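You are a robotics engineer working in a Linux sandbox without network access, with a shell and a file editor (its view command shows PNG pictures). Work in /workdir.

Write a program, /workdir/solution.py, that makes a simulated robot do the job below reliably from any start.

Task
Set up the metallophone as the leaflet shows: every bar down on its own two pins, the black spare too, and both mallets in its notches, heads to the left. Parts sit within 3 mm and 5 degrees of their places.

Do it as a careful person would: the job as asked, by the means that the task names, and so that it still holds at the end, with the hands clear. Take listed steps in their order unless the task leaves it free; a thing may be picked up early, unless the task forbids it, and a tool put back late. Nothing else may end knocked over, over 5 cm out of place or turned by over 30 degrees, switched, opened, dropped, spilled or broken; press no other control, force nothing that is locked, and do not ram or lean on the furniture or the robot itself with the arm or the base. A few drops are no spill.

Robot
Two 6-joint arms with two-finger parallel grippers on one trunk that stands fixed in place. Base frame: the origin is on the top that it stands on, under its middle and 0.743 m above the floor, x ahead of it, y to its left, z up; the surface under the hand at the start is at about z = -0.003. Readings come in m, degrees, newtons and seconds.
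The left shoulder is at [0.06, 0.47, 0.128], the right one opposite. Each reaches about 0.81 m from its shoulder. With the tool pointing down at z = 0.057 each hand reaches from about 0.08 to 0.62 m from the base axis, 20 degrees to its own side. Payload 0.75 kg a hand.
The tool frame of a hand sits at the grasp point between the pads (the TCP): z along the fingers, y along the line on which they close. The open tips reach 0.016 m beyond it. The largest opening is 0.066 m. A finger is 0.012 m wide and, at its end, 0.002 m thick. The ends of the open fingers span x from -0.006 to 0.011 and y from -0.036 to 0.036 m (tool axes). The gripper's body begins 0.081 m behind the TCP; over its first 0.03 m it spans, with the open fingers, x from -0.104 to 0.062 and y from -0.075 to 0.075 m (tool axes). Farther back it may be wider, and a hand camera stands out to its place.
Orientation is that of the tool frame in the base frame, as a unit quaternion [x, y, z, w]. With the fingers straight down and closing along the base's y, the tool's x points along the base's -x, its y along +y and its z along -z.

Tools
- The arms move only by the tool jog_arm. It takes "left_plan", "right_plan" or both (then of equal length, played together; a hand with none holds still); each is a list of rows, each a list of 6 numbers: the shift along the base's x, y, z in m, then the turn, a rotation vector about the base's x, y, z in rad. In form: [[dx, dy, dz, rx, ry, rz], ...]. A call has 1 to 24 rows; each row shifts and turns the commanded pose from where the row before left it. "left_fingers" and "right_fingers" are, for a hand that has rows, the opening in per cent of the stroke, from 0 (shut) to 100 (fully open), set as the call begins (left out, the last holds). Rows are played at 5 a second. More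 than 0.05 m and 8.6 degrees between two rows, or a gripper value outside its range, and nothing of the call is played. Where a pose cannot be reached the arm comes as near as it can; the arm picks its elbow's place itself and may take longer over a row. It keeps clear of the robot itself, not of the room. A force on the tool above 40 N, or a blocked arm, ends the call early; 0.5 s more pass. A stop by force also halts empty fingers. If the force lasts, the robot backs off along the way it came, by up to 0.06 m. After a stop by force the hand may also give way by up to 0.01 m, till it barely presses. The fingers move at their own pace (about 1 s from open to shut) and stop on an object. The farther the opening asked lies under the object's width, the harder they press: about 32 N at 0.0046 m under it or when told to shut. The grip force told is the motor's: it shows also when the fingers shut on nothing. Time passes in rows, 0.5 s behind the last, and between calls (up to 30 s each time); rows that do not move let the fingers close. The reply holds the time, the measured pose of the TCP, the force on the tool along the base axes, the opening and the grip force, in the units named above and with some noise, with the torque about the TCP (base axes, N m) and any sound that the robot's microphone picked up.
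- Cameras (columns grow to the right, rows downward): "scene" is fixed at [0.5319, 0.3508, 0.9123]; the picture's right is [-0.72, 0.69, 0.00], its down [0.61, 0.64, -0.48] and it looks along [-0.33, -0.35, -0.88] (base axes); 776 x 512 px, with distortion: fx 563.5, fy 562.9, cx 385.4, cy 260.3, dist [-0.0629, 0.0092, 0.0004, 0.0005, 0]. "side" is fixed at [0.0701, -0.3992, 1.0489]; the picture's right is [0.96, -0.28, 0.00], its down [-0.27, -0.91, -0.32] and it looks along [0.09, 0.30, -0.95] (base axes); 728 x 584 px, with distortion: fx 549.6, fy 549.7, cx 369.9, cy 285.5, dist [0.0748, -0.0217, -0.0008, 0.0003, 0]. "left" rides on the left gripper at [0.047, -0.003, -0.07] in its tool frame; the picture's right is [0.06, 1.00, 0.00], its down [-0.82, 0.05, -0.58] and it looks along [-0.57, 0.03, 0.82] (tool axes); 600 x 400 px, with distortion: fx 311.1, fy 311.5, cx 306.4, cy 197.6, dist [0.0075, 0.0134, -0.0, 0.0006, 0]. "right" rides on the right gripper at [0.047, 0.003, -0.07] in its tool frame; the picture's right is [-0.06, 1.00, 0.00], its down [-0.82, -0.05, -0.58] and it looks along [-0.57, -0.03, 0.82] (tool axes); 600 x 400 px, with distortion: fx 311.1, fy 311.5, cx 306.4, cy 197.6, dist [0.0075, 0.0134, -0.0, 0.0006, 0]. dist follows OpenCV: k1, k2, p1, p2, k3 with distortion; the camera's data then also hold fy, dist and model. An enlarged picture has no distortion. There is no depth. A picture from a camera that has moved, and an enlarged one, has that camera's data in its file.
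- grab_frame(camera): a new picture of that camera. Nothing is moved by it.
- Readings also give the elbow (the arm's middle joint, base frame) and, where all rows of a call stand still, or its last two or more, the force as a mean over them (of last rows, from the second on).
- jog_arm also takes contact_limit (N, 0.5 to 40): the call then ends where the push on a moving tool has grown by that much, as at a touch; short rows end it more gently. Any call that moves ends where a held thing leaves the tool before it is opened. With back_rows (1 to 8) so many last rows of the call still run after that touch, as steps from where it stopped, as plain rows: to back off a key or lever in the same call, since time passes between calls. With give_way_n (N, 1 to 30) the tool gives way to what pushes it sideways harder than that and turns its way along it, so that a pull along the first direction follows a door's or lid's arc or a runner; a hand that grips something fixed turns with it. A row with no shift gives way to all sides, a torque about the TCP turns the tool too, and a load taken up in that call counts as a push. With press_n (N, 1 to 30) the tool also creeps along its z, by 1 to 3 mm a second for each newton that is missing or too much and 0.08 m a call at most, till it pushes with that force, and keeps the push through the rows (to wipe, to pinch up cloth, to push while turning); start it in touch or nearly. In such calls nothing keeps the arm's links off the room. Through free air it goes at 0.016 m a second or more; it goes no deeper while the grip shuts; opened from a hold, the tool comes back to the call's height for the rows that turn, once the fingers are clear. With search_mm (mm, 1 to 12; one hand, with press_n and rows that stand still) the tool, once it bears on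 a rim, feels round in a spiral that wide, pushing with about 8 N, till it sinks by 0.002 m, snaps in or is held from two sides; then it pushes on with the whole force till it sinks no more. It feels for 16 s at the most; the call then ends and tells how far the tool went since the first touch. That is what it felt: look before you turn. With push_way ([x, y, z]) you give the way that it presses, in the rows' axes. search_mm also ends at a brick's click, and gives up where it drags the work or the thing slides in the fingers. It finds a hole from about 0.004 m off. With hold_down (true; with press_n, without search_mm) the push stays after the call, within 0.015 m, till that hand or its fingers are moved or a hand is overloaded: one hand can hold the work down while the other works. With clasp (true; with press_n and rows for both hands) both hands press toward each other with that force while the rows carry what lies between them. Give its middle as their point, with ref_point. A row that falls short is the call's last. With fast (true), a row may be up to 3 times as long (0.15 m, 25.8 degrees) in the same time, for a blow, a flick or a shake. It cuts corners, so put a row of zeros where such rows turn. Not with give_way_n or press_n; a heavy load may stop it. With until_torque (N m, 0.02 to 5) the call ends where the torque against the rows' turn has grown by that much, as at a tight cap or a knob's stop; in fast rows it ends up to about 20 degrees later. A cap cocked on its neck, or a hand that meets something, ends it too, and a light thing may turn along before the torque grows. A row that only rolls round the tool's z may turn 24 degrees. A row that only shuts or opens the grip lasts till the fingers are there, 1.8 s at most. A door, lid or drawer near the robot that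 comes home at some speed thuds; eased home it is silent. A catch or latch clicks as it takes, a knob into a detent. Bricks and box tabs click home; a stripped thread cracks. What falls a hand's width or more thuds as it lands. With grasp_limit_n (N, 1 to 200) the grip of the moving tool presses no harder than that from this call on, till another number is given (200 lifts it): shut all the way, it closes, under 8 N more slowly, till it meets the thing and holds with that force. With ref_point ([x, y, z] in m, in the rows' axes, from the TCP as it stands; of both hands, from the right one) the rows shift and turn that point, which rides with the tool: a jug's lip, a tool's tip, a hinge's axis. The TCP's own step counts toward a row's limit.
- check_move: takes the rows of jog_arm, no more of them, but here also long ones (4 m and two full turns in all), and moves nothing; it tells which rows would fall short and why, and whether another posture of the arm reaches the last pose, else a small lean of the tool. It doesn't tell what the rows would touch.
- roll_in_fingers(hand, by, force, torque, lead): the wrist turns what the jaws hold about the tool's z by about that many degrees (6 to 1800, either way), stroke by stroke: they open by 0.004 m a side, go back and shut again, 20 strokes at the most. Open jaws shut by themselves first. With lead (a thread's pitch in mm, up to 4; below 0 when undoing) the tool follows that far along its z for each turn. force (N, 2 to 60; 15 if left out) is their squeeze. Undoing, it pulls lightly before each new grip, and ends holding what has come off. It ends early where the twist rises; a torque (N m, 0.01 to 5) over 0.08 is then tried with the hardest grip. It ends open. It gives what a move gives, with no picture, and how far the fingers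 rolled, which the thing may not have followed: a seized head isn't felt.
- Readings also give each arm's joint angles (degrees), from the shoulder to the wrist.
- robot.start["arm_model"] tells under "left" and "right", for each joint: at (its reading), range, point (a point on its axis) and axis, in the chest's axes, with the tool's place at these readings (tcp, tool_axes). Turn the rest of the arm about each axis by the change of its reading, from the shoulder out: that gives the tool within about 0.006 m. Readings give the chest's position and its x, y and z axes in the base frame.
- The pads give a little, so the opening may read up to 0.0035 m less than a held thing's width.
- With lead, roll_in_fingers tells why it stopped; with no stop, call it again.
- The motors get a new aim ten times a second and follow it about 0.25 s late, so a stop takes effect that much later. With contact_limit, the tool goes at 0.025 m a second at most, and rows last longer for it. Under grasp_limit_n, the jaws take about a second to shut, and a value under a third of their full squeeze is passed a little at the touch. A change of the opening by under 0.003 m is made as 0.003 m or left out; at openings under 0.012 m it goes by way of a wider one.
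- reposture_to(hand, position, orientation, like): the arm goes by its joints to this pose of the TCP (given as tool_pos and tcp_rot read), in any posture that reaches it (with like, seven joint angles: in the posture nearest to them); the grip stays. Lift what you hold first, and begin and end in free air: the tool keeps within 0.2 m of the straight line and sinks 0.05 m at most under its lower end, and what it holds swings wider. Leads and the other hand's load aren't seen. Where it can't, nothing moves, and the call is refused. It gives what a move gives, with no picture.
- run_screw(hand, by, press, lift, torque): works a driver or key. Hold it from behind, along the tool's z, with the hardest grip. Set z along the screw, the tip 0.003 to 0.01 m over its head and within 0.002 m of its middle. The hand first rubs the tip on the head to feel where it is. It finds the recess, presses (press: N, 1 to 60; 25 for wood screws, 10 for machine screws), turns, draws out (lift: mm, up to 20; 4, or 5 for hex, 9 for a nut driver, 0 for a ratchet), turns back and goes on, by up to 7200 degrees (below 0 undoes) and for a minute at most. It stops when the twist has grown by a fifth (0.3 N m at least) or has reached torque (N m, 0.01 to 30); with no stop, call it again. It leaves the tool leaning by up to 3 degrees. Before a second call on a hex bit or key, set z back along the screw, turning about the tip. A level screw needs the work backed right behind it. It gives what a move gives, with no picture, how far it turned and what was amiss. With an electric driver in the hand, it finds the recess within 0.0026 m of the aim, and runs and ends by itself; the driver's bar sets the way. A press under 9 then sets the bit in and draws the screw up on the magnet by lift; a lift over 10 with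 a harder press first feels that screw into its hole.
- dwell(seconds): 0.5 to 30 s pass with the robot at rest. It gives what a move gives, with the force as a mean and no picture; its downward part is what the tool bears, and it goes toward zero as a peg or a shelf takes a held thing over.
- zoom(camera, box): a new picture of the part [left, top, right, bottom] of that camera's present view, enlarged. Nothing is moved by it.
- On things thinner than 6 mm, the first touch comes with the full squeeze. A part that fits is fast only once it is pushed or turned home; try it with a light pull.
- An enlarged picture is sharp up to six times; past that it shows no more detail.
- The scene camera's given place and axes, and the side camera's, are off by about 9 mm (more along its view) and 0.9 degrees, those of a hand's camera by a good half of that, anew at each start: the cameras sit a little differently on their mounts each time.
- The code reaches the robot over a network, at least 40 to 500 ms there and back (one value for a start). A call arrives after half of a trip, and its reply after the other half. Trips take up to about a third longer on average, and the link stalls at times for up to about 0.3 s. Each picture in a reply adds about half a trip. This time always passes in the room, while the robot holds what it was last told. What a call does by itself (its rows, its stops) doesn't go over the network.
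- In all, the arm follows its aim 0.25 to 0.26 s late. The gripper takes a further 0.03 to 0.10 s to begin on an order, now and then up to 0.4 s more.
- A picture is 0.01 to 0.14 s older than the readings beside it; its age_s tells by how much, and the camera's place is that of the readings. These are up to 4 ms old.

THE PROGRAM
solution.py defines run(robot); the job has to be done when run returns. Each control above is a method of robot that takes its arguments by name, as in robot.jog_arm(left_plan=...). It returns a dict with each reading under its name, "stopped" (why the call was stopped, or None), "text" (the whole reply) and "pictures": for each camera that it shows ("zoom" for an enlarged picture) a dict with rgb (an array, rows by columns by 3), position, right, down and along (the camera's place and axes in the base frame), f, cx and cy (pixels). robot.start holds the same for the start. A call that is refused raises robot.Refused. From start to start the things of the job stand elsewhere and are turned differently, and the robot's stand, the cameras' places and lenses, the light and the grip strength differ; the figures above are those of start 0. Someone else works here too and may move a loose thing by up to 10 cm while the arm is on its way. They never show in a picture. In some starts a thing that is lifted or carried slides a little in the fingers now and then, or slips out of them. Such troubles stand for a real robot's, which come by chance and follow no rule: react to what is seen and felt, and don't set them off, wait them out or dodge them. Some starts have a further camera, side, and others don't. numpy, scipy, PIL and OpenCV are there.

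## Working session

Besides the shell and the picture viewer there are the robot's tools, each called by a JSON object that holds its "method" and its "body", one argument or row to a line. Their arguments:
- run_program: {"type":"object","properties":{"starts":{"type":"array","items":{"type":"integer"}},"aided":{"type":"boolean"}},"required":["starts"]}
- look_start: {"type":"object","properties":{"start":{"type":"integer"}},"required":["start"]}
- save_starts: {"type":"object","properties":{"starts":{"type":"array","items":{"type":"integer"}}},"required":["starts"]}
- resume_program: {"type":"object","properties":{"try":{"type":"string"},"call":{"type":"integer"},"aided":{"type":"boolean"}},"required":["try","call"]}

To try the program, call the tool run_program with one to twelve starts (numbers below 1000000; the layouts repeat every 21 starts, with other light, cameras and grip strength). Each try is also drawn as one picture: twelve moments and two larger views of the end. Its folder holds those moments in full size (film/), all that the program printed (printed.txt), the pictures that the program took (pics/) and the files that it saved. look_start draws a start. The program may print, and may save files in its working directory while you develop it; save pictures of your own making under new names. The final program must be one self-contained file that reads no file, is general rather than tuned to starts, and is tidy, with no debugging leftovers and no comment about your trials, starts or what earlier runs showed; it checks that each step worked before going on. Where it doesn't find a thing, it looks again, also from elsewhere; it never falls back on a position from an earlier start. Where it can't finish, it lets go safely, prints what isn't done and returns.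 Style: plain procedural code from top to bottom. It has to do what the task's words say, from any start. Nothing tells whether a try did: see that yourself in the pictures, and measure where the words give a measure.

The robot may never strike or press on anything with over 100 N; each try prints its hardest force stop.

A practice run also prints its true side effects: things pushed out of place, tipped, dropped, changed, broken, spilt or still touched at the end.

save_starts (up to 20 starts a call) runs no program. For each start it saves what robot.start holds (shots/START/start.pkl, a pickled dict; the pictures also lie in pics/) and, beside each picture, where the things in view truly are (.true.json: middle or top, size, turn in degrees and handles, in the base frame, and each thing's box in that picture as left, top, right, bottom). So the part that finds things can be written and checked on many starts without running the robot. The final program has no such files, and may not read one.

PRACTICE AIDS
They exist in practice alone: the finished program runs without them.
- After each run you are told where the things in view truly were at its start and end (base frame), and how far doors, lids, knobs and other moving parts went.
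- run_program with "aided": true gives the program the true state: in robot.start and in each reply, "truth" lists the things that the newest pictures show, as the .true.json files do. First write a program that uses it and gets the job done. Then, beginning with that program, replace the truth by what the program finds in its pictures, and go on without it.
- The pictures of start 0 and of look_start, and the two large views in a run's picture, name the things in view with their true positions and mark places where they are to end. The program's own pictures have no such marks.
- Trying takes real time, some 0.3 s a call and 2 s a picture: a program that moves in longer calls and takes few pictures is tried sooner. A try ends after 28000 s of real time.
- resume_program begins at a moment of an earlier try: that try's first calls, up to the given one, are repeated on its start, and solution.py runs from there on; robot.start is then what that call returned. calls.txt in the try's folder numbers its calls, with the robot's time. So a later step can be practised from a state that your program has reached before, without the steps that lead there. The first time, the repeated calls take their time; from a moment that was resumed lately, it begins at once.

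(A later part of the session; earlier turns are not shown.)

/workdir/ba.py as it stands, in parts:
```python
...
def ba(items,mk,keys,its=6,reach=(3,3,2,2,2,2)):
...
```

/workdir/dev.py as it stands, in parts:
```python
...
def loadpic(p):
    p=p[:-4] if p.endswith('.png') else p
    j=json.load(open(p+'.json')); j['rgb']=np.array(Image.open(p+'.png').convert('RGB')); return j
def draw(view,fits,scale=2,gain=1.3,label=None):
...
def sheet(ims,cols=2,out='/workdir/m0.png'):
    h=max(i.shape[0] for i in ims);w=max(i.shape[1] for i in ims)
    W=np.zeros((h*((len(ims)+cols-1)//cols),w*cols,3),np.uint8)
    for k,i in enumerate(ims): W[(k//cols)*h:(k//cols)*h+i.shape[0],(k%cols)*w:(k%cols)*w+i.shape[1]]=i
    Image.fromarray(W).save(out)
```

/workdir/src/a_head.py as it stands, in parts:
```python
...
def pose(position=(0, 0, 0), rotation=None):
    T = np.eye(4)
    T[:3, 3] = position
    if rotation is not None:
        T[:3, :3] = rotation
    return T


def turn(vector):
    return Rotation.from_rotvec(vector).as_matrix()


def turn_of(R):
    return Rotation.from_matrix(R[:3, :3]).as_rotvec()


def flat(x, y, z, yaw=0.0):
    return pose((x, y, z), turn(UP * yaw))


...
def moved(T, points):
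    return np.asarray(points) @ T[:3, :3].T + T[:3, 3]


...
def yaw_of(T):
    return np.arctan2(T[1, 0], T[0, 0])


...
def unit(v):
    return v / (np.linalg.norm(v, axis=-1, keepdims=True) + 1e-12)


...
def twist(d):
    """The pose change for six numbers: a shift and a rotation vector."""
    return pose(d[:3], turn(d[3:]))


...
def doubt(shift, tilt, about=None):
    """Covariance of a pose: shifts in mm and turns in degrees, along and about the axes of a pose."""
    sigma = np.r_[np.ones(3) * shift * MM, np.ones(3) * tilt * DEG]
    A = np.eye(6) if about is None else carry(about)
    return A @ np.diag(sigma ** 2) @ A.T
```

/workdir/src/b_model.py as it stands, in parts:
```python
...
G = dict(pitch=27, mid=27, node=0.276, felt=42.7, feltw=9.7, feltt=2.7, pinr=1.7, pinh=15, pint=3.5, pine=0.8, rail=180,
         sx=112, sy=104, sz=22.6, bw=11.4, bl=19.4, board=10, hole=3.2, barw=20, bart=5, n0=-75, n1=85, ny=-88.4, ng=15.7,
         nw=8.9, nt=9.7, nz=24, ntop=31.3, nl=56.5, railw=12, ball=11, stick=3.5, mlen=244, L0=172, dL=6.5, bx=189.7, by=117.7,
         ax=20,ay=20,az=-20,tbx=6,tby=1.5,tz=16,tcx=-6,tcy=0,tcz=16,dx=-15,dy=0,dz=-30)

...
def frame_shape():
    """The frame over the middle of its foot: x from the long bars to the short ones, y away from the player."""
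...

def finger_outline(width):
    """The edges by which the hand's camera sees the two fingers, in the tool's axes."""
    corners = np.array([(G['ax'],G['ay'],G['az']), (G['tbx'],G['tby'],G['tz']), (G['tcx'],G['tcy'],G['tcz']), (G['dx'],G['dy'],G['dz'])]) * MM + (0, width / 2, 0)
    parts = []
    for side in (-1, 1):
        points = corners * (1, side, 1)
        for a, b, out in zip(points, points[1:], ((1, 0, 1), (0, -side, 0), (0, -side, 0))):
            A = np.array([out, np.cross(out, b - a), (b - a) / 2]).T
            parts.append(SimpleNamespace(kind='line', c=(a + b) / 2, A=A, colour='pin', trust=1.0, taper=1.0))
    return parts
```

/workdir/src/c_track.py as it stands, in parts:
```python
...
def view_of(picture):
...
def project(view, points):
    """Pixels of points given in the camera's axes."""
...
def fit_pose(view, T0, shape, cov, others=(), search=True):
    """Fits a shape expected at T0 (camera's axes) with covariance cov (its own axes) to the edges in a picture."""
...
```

View /workdir/m0.png

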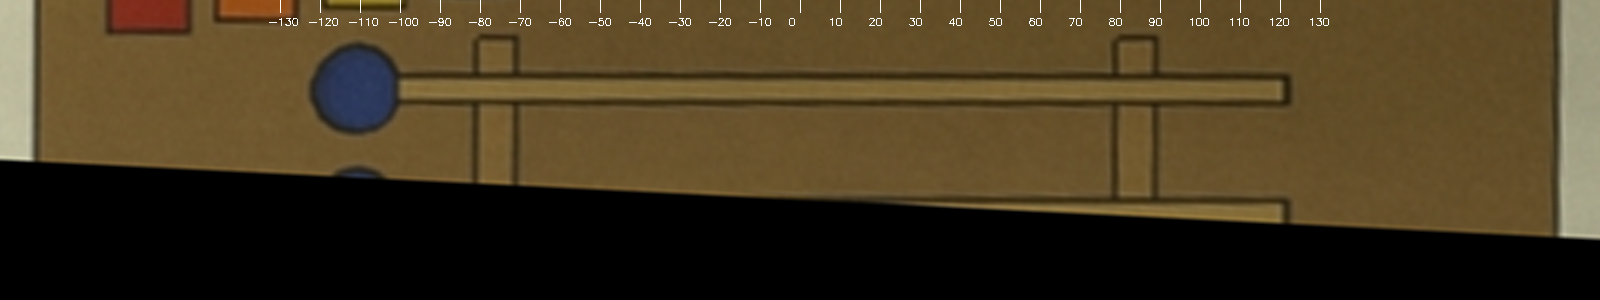

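View /workdir/m1.png

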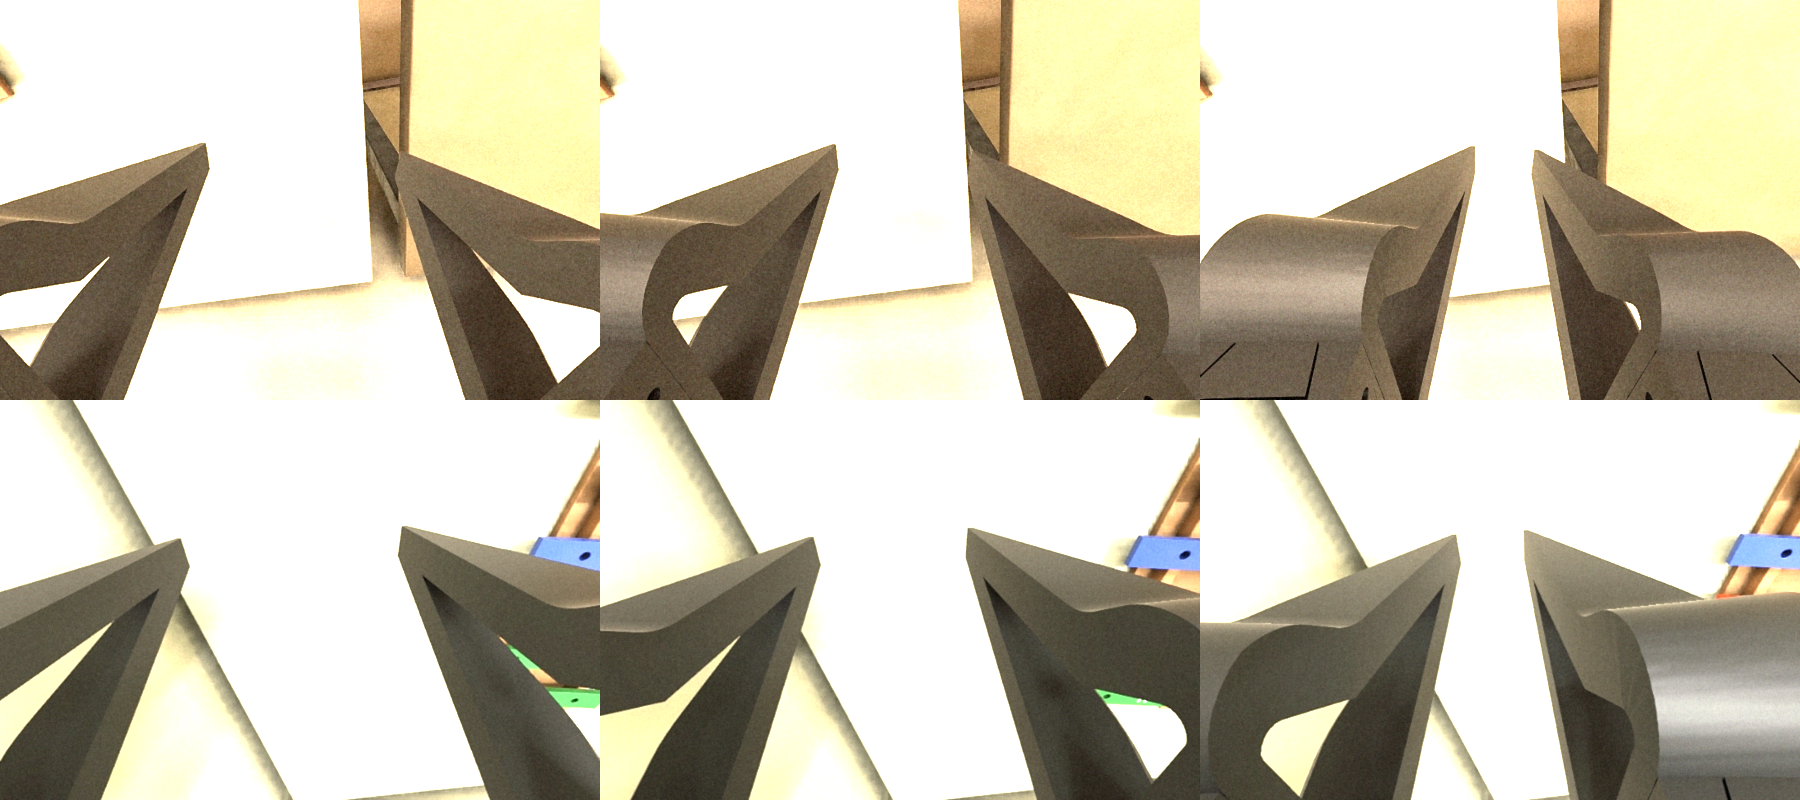

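```bash
cd /workdir; python3 - <<'E'
s=open('src/b_model.py').read()
i=s.index('def finger_outline')
s=s[:i]+'''def finger_outline(width):
    """The edges by which the hand's camera sees the two fingers, in the tool's axes."""
    corners = np.array([(G['ax'],G['ay'],G['az']), (G['tbx'],G['tby'],G['tz']),(G['tbx'],G['tey'],G['tz']), (G['tcx'],G['tcy'],G['tcz']), (G['dx'],G['dy'],G['dz'])]) * MM + (0, width / 2, 0)
    parts = []
    for side in (-1, 1):
        points = corners * (1, side, 1)
        for a, b, out in zip(points, points[1:], ((1, 0, 1), (1, 0, 1), (0, -side, 0), (0, -side, 0))):
            A = np.array([out, np.cross(out, b - a), (b - a) / 2]).T
            parts.append(SimpleNamespace(kind='line', c=(a + b) / 2, A=A, colour='pin', trust=1.0, taper=1.0))
    return parts
'''
s=s.replace("ax=20,ay=20,az=-20,","ax=20,ay=20,az=-12,tey=0,").replace("dz=-30","dz=-20")
open('src/b_model.py','w').write(s)
E
cat > t2.py <<'E'
from ba import *
from scipy.optimize import least_squares
M={'left':pose(np.array([47.18,-3.48,-68.98])*MM,turn([-0.49096, -0.46158, 1.45931])),'right':pose(np.array([47.43,2.94,-69.48])*MM,turn([-0.47019, -0.49737, 1.574]))}
L=pickle.load(open('runs/007_start12/log.pkl','rb'))
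P=[x for t,x in L if t=='pic' and x['tag']=='finger']
v=view_of(P[0]['pic'])
obs={0.066:{-1:[(0,204),(203,143),(210,169),(124,400)],1:[(600,228),(406,153),(398,178),(466,400)]},0.0198:{-1:[(117,217),(271,146),(275,172),(226,400)],1:[(480,231),(338,150),(333,175),(370,400)]}}
def res(x):
    P=np.array([(x[0],x[1],-12),(x[2],x[3],x[4]),(x[5],x[6],x[7]),(x[8],x[9],-20)])*MM
    T=inv(M['left'])@twist(x[10:]); r=[]
    for w,o in obs.items():
        for sd,q in o.items():
            u=project(v,moved(T,(P+(0,w/2,0))*(1,sd,1))); q=np.array(q,float)
            r+=list((u[1:3]-q[1:3]).ravel())
            for a,b in ((1,0),(2,3)):
                t=unit(u[b]-u[a]); dd=q[b]-u[a]; r.append(t[0]*dd[1]-t[1]*dd[0])
    return r+list(x[10:13]/0.004)+list(x[13:]/0.008)+[(x[4]-16)*3,(x[7]-16)*3]
x=least_squares(res,np.r_[20,20,6,1.5,16,-6,0,16,-15,0,np.zeros(6)]); print(x.x,np.array(x.fun))
for k,a in zip('ax ay tbx tby tz tcx tcy tcz dx dy'.split(),x.x): G[k]=a
G['tey']=G['tby']-1.3
items=[]
def add(v,h,w):
    T0=inv(M[h]); cov=doubt(np.array([3.5,3.5,6]),0.4,M[h])
    f=fit_pose(v,T0,finger_outline(w),cov); items.append(dict(view=v,T=f.T,T0=T0,cov=cov,arg=w))
for x in P:
    w=x['r'][x['cam']+'_gripper_width']
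    if w>0.005: add(view_of(x['pic']),x['cam'],w)
for n,w in (('071',.066),('074',.046),('076',.030),('079',.020),('081',0.006)): add(view_of(loadpic('runs/006_start18/pics/'+n+'_left')),'left',w)
n0=len(items)
for s in range(21):
  for h in M:
    d=pickle.load(open(f'shots/{s}/start.pkl','rb')); add(view_of(d['pictures'][h]),h,.066)
keys='ax ay tbx tby tey tz tcx tcy tcz dx dy'.split()
ba(items,finger_outline,keys)
for I in items: I['T']=fit_pose(I['view'],I['T0'],finger_outline(I['arg']),I['cov']).T
ba(items,finger_outline,keys)
E=np.array([np.r_[(inv(I['T'])[:3,3]-inv(I['T0'])[:3,3])*1000,turn_of(I['T0']@inv(I['T']))/DEG] for I in items]); print(E[:n0+4]); print(E[n0::2].mean(0),E[n0+1::2].mean(0),E[n0:].std(0))
sheet([draw(I['view'],[fit_pose(I['view'],I['T'],finger_outline(I['arg']),doubt(0.3,0.1),search=False)],1,2) for I in [items[k] for k in (0,3,5,8,10,13)]],3)
E
python3 t2.py
```

```text
[  7.178  11.236   0.593   1.276  16.066  -9.276   0.379  16.005 -22.991   4.084  -0.     -0.001   0.01   -0.002   0.     -0.01 ] [-0.122  0.305 -0.618  0.296  0.297 -1.438  0.549 -0.221 -0.434 -0.367 -0.439 -1.125  1.333  0.583  0.205  0.231  2.403 -0.948  0.674 -0.332  0.108 -0.204  3.382 -1.4
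 -0.002 -0.231  2.54  -0.228  0.001 -1.201  0.198  0.016]
ax=14.31(0.55) ay=14.37(0.39) tbx=8.091(0.61) tby=2.022(0.12) tey=0.3558(0.097) tz=17.92(0.77) tcx=-1.633(0.61) tcy=0.1512(0.067) tcz=17.48(0.74) dx=-15.26(0.76) dy=3.937(0.11)
[np.float64(0.14), np.float64(0.29), np.float64(0.13), np.float64(0.15), np.float64(0.55), np.float64(0.12), np.float64(0.1), np.float64(0.09), np.float64(0.11), np.float64(0.13), np.float64(0.19), np.float64(0.21), np.float64(0.23), np.float64(0.26), np.float64(0.33), np.float64(0.18), np.float64(0.16), np.float64(0.16), np.float64(0.21), np.float64(0.14), np.float64(0.19), np.float64(0.18), np.float64(0.15), np.float64(0.2), np.float64(0.19), np.float64(0.08), np.float64(0.12), np.float64(0.13), np.float64(0.13), np.float64(0.08), np.float64(0.11), np.float64(0.14), np.float64(0.12), np.float64(0.19), np.float64(0.16), np.float64(0.11), np.float64(0.2), np.float64(0.13), np.float64(0.17), np.float64(0.15), np.float64(0.16), np.float64(0.2), np.float64(0.16), np.float64(0.23), np.float64(0.17), np.float64(0.16), np.float64(0.13), np.float64(0.2), np.float64(0.13), np.float64(0.11), np.float64(0.1), np.float64(0.19), np.float64(0.16), np.float64(0.14), np.float64(0.21), np.float64(0.16), np.float64(0.18)]
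ax=14.25(0.55) ay=14.43(0.39) tbx=8.211(0.61) tby=1.894(0.11) tey=0.2072(0.091) tz=17.59(0.76) tcx=-1.517(0.61) tcy=0.04129(0.063) tcz=17.23(0.73) dx=-15.04(0.76) dy=3.795(0.1)
[np.float64(0.14), np.float64(0.3), np.float64(0.13), np.float64(0.16), np.float64(0.16), np.float64(0.12), np.float64(0.09), np.float64(0.09), np.float64(0.13), np.float64(0.15), np.float64(0.19), np.float64(0.21), np.float64(0.23), np.float64(0.26), np.float64(0.3), np.float64(0.18), np.float64(0.15), np.float64(0.16), np.float64(0.17), np.float64(0.15), np.float64(0.19), np.float64(0.18), np.float64(0.15), np.float64(0.2), np.float64(0.19), np.float64(0.09), np.float64(0.12), np.float64(0.13), np.float64(0.13), np.float64(0.08), np.float64(0.11), np.float64(0.13), np.float64(0.12), np.float64(0.19), np.float64(0.16), np.float64(0.12), np.float64(0.2), np.float64(0.13), np.float64(0.19), np.float64(0.15), np.float64(0.16), np.float64(0.21), np.float64(0.15), np.float64(0.23), np.float64(0.17), np.float64(0.15), np.float64(0.14), np.float64(0.2), np.float64(0.13), np.float64(0.11), np.float64(0.1), np.float64(0.2), np.float64(0.16), np.float64(0.14), np.float64(0.19), np.float64(0.15), np.float64(0.17)]
[[  8.166   0.523  -9.358  -0.226   0.32    0.399]
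 [  3.682  -0.888   0.016  -0.22    0.102   0.503]
 [  8.325   0.237 -10.665   0.019   0.471   0.39 ]
 [  7.697   0.262  -9.492   0.066   0.482   0.403]
 [  9.091   0.586 -12.337   0.07    0.266   0.496]
 [ -1.592   4.706  -0.389  -0.284  -0.195  -0.095]
 [ -1.461   4.779  -0.92   -0.223  -0.211  -0.076]
 [ -1.437   4.886  -1.235  -0.153  -0.261  -0.048]
 [ -2.027   4.879  -0.015  -0.097  -0.318  -0.036]
 [ -1.114   4.802  -2.29   -0.059  -0.159  -0.074]
 [ -4.785   0.915   4.945  -0.071   0.461  -0.322]
 [ -4.717   0.552   4.907  -0.129   0.72   -0.34 ]
 [ -4.603   0.449   4.626  -0.139   0.8    -0.41 ]
 [ -4.543   0.483   4.216  -0.059   0.791  -0.467]
 [ -3.382   1.315   1.497  -0.065   0.224  -0.216]
 [  5.813  -5.261   1.697  -0.113   0.449   0.521]
 [  0.449   2.545   2.105  -0.312  -0.282  -0.157]
 [  4.542   1.261  -2.899   0.014   0.389  -0.073]
 [-11.623   3.462  10.089   0.437  -0.608   0.288]]
[ 0.85  -0.723  0.381  0.038  0.265 -0.07 ] [-1.104  1.069  0.71  -0.006 -0.357  0.004] [4.564 2.988 6.056 0.251 0.379 0.275]
```

View /workdir/m0.png

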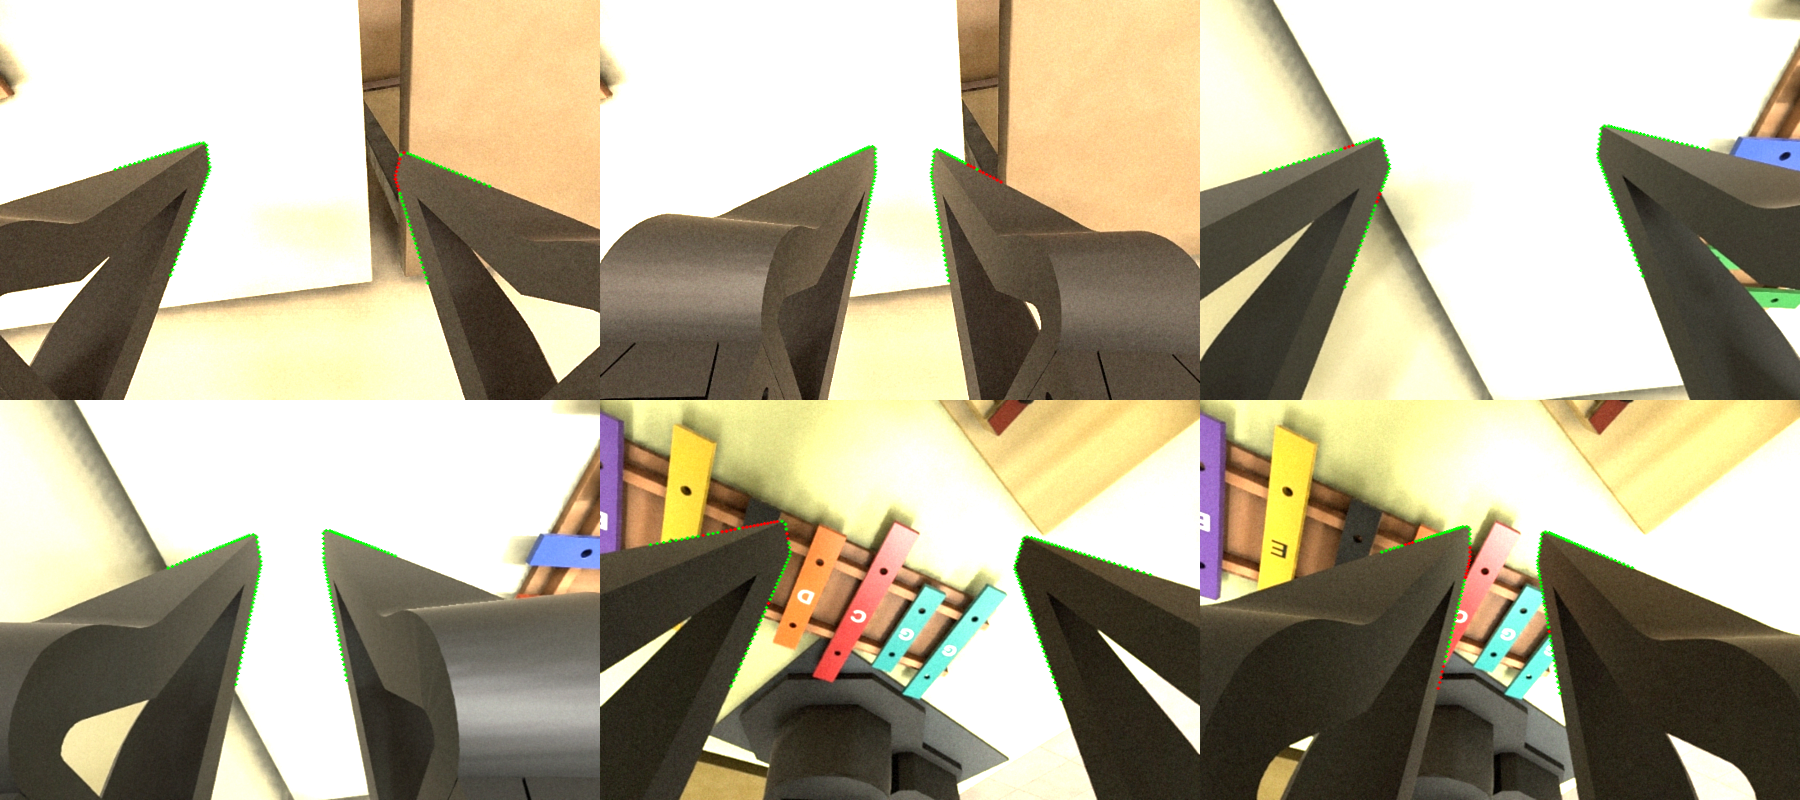

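```bash
cd /workdir; python3 - <<'E'
s=open('src/b_model.py').read()
i=s.index('def finger_outline')
s=s[:i]+'''FINGER = np.array([(13.5, 14.4, -13.4), (7.4, 1.9, 16.1), (7.4, 0.2, 16.1), (-2.3, 0.05, 15.8), (-15.8, 3.8, -21.4)]) * MM


def finger_outline(width):
    """The edges by which the hand's camera sees the two fingers, in the tool's axes."""
    parts = []
    for side in (-1, 1):
        points = (FINGER + (0, width / 2, 0)) * (1, side, 1)
        for a, b, out in zip(points, points[1:], ((1, 0, 1), (1, 0, 1), (0, -side, 0), (0, -side, 0))):
            A = np.array([out, np.cross(out, b - a), (b - a) / 2]).T
            parts.append(SimpleNamespace(kind='line', c=(a + b) / 2, A=A, colour='pin', trust=1.0, taper=1.0))
    return parts
'''
open('src/b_model.py','w').write(s)
s=open('src/c_track.py').read()
s+='''

def hide_fingers(view, mount, width):
    """Marks the part of a hand's picture that its fingers and their carriages cover."""
    view.hidden[:] = 0
    for side in (-1, 1):
        outer, inner = FINGER[1] + 2.2 * (FINGER[0] - FINGER[1]), FINGER[3] + 1.8 * (FINGER[4] - FINGER[3])
        finger = np.vstack([outer, FINGER[1:4], inner])
        carriage = np.array([(x, y, z) for x, z in ((27, -41), (0, -55), (22, -55)) for y in (8, 60)]) * MM
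        for points in (finger, carriage):
            pixels = project(view, moved(inv(mount), (points + (0, width / 2, 0)) * (1, side, 1)))
            cv2.fillConvexPoly(view.hidden, cv2.convexHull(np.round(pixels).astype(np.int32)), 1)
    view.hidden = cv2.dilate(view.hidden, np.ones((9, 9), np.uint8))
'''
open('src/c_track.py','w').write(s)
E
cat > t4.py <<'E'
from dev import *
M0={'left':pose(np.array([47.18,-3.48,-68.98])*MM,turn([-0.49096, -0.46158, 1.45931])),'right':pose(np.array([47.43,2.94,-69.48])*MM,turn([-0.47019, -0.49737, 1.574]))}
L=pickle.load(open('runs/007_start12/log.pkl','rb'))
P=[x for t,x in L if t=='pic']
F=flat(0.21,-0.036,-0.001,-80*DEG); sh=frame_shape(); ims=[]; out=[]
for h in M0:
    x=[x for x in P if x['cam']==h and x['tag']=='finger']
    f=fit_pose(view_of(x[0]['pic']),inv(M0[h]),finger_outline(0.066),doubt(np.array([3.5,3.5,6]),0.4,M0[h])); M=inv(f.T)
    v=view_of(x[3]['pic']); hide_fingers(v,M,0.02); ims.append(draw(v,[],1))
    for x in P:
        if x['cam']!=h or x['tag'] not in('frame','line'): continue
        v=view_of(x['pic']); hide_fingers(v,M,0.066); tool=v.T@inv(M0[h]); T0=inv(tool@M)@F
        f=fit_pose(v,T0,sh,doubt(5,3,inv(F)@tool)); true=F@inv(f.T)@inv(M)
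        e=true@inv(tool)
        print(h,x['tag'],tool[:3,3],round(yaw_of(tool@pose((0,0,0),np.diag([-1,1,-1])))/DEG),'sup %.2f'%f.support,'dp',((true[:3,3]-tool[:3,3])*1000).round(1),'rot',(turn_of(e)/DEG).round(2),'tool',(turn_of(inv(tool)@true)/DEG).round(2),x['r'][h+'_joint angles'])
        out.append(dict(h=h,tool=tool,true=true,q=x['r'][h+'_joint angles'],tag=x['tag'],cov=f.cov,F=F))
        if len(ims)%3: ims.append(draw(v,[f],1))
pickle.dump(out,open('err12.pkl','wb'))
sheet(ims,3)
E
python3 t4.py
```

```text
left frame [0.24  0.087 0.139] 10 sup 0.88 dp [ 5.5  7.  -1.8] rot [ 3.57 -0.9   1.1 ] tool [-3.37 -1.48 -1.12] [65.1, 14.9, 0.0, 87.4, -0.6, 79.0, 75.3]
left frame [0.189 0.115 0.136] 10 sup 0.98 dp [ 6.4  7.2 -2.3] rot [ 3.51 -1.4   0.82] tool [-3.21 -1.98 -0.85] [70.1, 6.2, 0.0, 100.0, 0.0, 74.4, 80.1]
left frame [0.268 0.043 0.151] 10 sup 0.91 dp [ 3.9  6.  -3.7] rot [ 4.02 -1.58  1.35] tool [-3.69 -2.25 -1.34] [64.0, 23.7, 0.0, 71.8, 0.2, 84.3, 73.9]
left frame [0.201 0.028 0.14 ] 10 sup 0.94 dp [ 6.5  6.5 -3.2] rot [ 3.4  -1.61  1.16] tool [-3.08 -2.15 -1.2 ] [72.4, 22.4, 0.0, 75.8, 0.1, 82.5, 82.2]
left frame [0.28  0.124 0.129] 10 sup 0.97 dp [ 4.   7.5 -1.9] rot [ 3.5  -0.48  0.91] tool [-3.36 -1.1  -0.91] [57.4, 11.9, 0.0, 93.7, 0.1, 74.2, 67.7]
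left frame [0.208 0.024 0.136] 10 sup 0.89 dp [ 8.3  6.2 -1. ] rot [ 3.56 -0.23  1.24] tool [-3.48 -0.84 -1.22] [71.7, 22.9, 0.0, 75.6, -0.1, 81.0, 81.5]
left frame [0.261 0.118 0.106] -60 sup 0.81 dp [ 4.5  8.2 -3. ] rot [ 3.53 -1.14  0.63] tool [-2.74  2.47 -0.73] [59.8, 13.4, 0.0, 96.2, 1.0, 71.8, -0.5]
left frame [0.2   0.101 0.142] -90 sup 0.87 dp [ 6.3  7.5 -3.7] rot [ 3.32 -1.87  0.92] tool [-1.88  3.29 -1.  ] [68.8, 9.1, 0.0, 94.9, 0.9, 76.7, -21.1]
left frame [0.289 0.037 0.13 ] -91 sup 0.82 dp [ 4.6  7.6 -2.9] rot [ 3.58 -1.65  1.24] tool [-1.62  3.6  -1.22] [61.9, 27.1, 0.0, 70.1, 0.5, 82.1, -28.9]
left frame [0.268 0.07  0.128] -130 sup 0.87 dp [ 5.4  7.8 -3. ] rot [ 3.44 -1.55  1.03] tool [ 0.99  3.62 -1.09] [62.3, 20.4, 0.0, 81.4, 0.6, 79.0, -67.2]
left frame [0.291 0.128 0.149] -171 sup 0.90 dp [ 3.8  6.5 -3.5] rot [ 3.57 -0.84  0.95] tool [ 3.36  1.41 -1.03] [55.1, 11.9, 0.0, 89.7, 1.6, 78.6, -115.8]
left frame [0.27  0.053 0.148] -170 sup 0.81 dp [ 6.   6.4 -4.6] rot [ 3.38 -1.1   1.23] tool [ 3.15  1.65 -1.21] [63.4, 22.1, 0.0, 74.7, -0.2, 82.9, -107.0]
left frame [0.279 0.028 0.147] -90 sup 0.86 dp [ 5.1  7.3 -3. ] rot [ 3.44 -1.74  1.48] tool [-1.7   3.45 -1.5 ] [64.1, 29.0, 0.0, 63.7, -1.2, 88.5, -25.7]
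left frame [0.194 0.063 0.107] 10 sup 0.91 dp [ 6.1  6.8 -2.9] rot [ 3.56 -2.01  0.83] tool [-3.17 -2.55 -0.91] [72.3, 18.2, 0.0, 88.7, -1.1, 75.6, 82.6]
left line [0.234 0.059 0.145] 10 sup 0.94 dp [ 5.8  6.8 -2.6] rot [ 3.58 -1.11  1.21] tool [-3.33 -1.74 -1.2 ] [67.1, 17.9, 0.0, 81.8, -0.1, 79.8, 77.4]
left line [0.235 0.056 0.123] 10 sup 0.95 dp [ 6.8  6.6 -2. ] rot [ 3.73 -0.05  1.07] tool [-3.66 -0.73 -1.05] [67.0, 18.9, 0.0, 84.6, 0.1, 75.3, 77.2]
left line [0.235 0.057 0.098] 10 sup 0.97 dp [ 6.   6.8 -1.7] rot [ 3.59 -0.08  0.83] tool [-3.52 -0.73 -0.81] [67.0, 20.1, 0.0, 87.6, 0.1, 71.1, 77.2]
left line [0.238 0.058 0.097] 10 sup 0.97 dp [ 5.9  7.1 -1.9] rot [ 3.46 -0.07  0.74] tool [-3.39 -0.69 -0.72] [66.6, 20.2, 0.0, 87.6, 0.1, 71.2, 76.8]
left line [0.241 0.06  0.095] 10 sup 0.97 dp [ 5.9  7.2 -2. ] rot [ 3.48 -0.08  0.72] tool [-3.41 -0.7  -0.71] [66.1, 20.5, 0.0, 87.5, 0.1, 71.5, 76.4]
left line [0.24  0.059 0.094] 10 sup 0.92 dp [ 7.3  7.5 -1.2] rot [3.22 1.81 0.61] tool [-3.5   1.19 -0.62] [66.4, 20.6, 0.0, 87.6, 0.1, 71.3, 76.7]
left line [0.237 0.065 0.09 ] 10 sup 0.97 dp [ 5.5  7.1 -1.9] rot [ 3.6  -0.18  0.73] tool [-3.51 -0.82 -0.74] [66.4, 20.0, 0.0, 89.3, 0.1, 70.7, 76.7]
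left line [0.238 0.062 0.095] 10 sup 0.97 dp [ 5.9  7.4 -2.2] rot [ 3.37 -0.09  0.67] tool [-3.3  -0.7  -0.66] [66.4, 20.0, 0.0, 88.4, 0.1, 71.1, 76.7]
left line [0.238 0.063 0.099] 10 sup 0.96 dp [ 6.   7.2 -2.1] rot [ 3.51 -0.08  0.77] tool [-3.44 -0.71 -0.78] [66.4, 20.0, 0.0, 87.6, 0.1, 72.6, 76.7]
right frame [ 0.237 -0.133  0.103] 10 sup 0.88 dp [ 3.3 -2.6 -1.5] rot [-1.72 -1.01  2.28] tool [ 1.86 -0.71 -2.29] [62.5, 8.4, 0.0, 103.7, -0.4, 68.1, 52.6]
right frame [ 0.287 -0.059  0.121] 10 sup 0.76 dp [ 2.2 -1.  -3.3] rot [-2.24 -1.06  1.97] tool [ 2.37 -0.68 -1.99] [61.2, 23.6, 0.0, 77.6, -0.3, 78.7, 51.4]
right frame [ 0.281 -0.067  0.122] 10 sup 0.87 dp [ 2.9 -1.3 -2.5] rot [-2.14 -0.43  2.04] tool [ 2.2  -0.07 -2.03] [61.2, 22.2, 0.0, 79.6, 0.0, 78.9, 51.1]
right frame [ 0.178 -0.11   0.131] 10 sup 0.94 dp [ 4.  -2.8 -1.7] rot [-1.54 -1.17  2.22] tool [ 1.72 -0.87 -2.23] [71.8, 6.2, 0.0, 101.2, 0.0, 72.3, 61.7]
right frame [ 0.209 -0.116  0.117] 10 sup 0.83 dp [ 3.5 -2.5 -1.6] rot [-1.63 -1.03  2.23] tool [ 1.75 -0.69 -2.26] [67.2, 7.3, 0.0, 102.4, 0.0, 69.0, 57.4]
right frame [ 0.23  -0.042  0.113] 10 sup 0.97 dp [ 2.7 -2.  -1.1] rot [-1.75 -0.85  2.03] tool [ 1.89 -0.56 -2.  ] [68.3, 22.9, 0.0, 80.3, 0.1, 77.8, 57.9]
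right frame [ 0.197 -0.046  0.138] 59 sup 0.96 dp [ 3.  -3.2 -1.9] rot [-1.56 -1.29  2.02] tool [ 1.95  0.71 -1.97] [71.6, 19.1, 0.0, 81.4, 0.9, 80.7, 12.0]
right frame [ 0.204 -0.076  0.161] 91 sup 0.90 dp [ 3.5 -3.9 -1.9] rot [-1.53 -1.26  2.01] tool [ 1.24  1.58 -2.  ] [69.5, 12.5, 0.0, 86.6, 1.0, 81.0, -21.4]
right frame [ 0.294 -0.111  0.135] 90 sup 0.80 dp [ 3.5 -2.5 -2. ] rot [-1.75 -0.58  2.14] tool [ 0.56  1.76 -2.14] [56.6, 15.0, 0.0, 88.0, 0.7, 76.8, -33.5]
right frame [ 0.284 -0.039  0.154] 129 sup 0.87 dp [ 2.8 -2.4 -3.3] rot [-1.63 -0.72  1.85] tool [-0.49  1.73 -1.84] [62.3, 26.6, 0.0, 66.6, 0.6, 87.2, -67.0]
right frame [ 0.282 -0.09   0.14 ] 171 sup 0.85 dp [ 3.8 -1.6 -2.2] rot [-2.15 -0.88  2.41] tool [-2.03  1.22 -2.37] [59.2, 17.8, 0.0, 82.9, 0.9, 80.2, -111.8]
right frame [ 0.28  -0.028  0.132] 170 sup 0.79 dp [ 3.5 -1.9 -2.7] rot [-1.97 -0.82  2.04] tool [-1.79  1.12 -2.06] [63.5, 28.0, 0.0, 68.4, 0.0, 83.1, -106.9]
right frame [ 0.179 -0.093  0.149] 90 sup 0.95 dp [ 4.2 -3.8 -1.4] rot [-1.53 -1.33  2.08] tool [ 1.4   1.49 -2.06] [73.2, 9.5, 0.0, 93.2, -1.6, 79.0, -16.6]
right frame [ 0.244 -0.054  0.15 ] 10 sup 0.92 dp [ 2.9 -2.1 -1.1] rot [-1.63 -0.95  1.93] tool [ 1.76 -0.69 -1.93] [66.7, 20.4, 0.0, 77.0, -1.2, 83.6, 56.5]
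right line [ 0.243 -0.097  0.137] 9 sup 0.95 dp [ 3.5 -1.7 -1.1] rot [-1.84 -0.75  2.  ] tool [ 1.94 -0.46 -2.  ] [63.9, 13.1, 0.0, 90.5, -0.1, 76.9, 54.6]
right line [ 0.243 -0.097  0.12 ] 9 sup 0.96 dp [ 3.1 -1.9 -1.4] rot [-1.84 -0.92  2.1 ] tool [ 1.94 -0.59 -2.12] [63.9, 13.1, 0.0, 93.8, -0.1, 72.4, 54.6]
right line [ 0.243 -0.098  0.093] 9 sup 0.95 dp [ 3.  -2.1 -1.5] rot [-1.75 -0.94  2.28] tool [ 1.85 -0.63 -2.3 ] [64.0, 14.6, 0.0, 96.9, -0.1, 67.7, 54.6]
right line [ 0.244 -0.099  0.093] 9 sup 0.95 dp [ 3.1 -2.  -1.8] rot [-1.8  -0.88  2.25] tool [ 1.9  -0.56 -2.27] [63.7, 14.6, 0.0, 97.0, -0.1, 67.8, 54.2]
right line [ 0.247 -0.101  0.091] 9 sup 0.94 dp [ 2.8 -2.  -1.3] rot [-1.78 -0.82  2.28] tool [ 1.88 -0.52 -2.29] [63.2, 14.9, 0.0, 97.0, -0.1, 67.9, 53.7]
right line [ 0.243 -0.1    0.09 ] 9 sup 0.95 dp [ 3.  -2.1 -1.5] rot [-1.75 -0.96  2.27] tool [ 1.88 -0.66 -2.27] [63.7, 14.9, 0.0, 97.3, -0.1, 67.8, 54.1]
right line [ 0.243 -0.094  0.091] 9 sup 0.95 dp [ 3.1 -2.5 -1.3] rot [-1.72 -0.91  2.29] tool [ 1.84 -0.61 -2.3 ] [64.1, 15.6, 0.0, 95.9, -0.1, 68.4, 54.6]
right line [ 0.24  -0.099  0.086] 9 sup 0.86 dp [ 3.2 -2.  -1.6] rot [-1.76 -0.93  2.28] tool [ 1.89 -0.64 -2.27] [64.1, 15.5, 0.0, 97.1, -0.1, 67.8, 54.6]
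right line [ 0.239 -0.102  0.094] 9 sup 0.90 dp [ 3.1 -2.  -1.7] rot [-1.73 -0.89  2.22] tool [ 1.87 -0.63 -2.2 ] [64.1, 14.7, 0.0, 96.8, -0.1, 69.6, 54.6]
```

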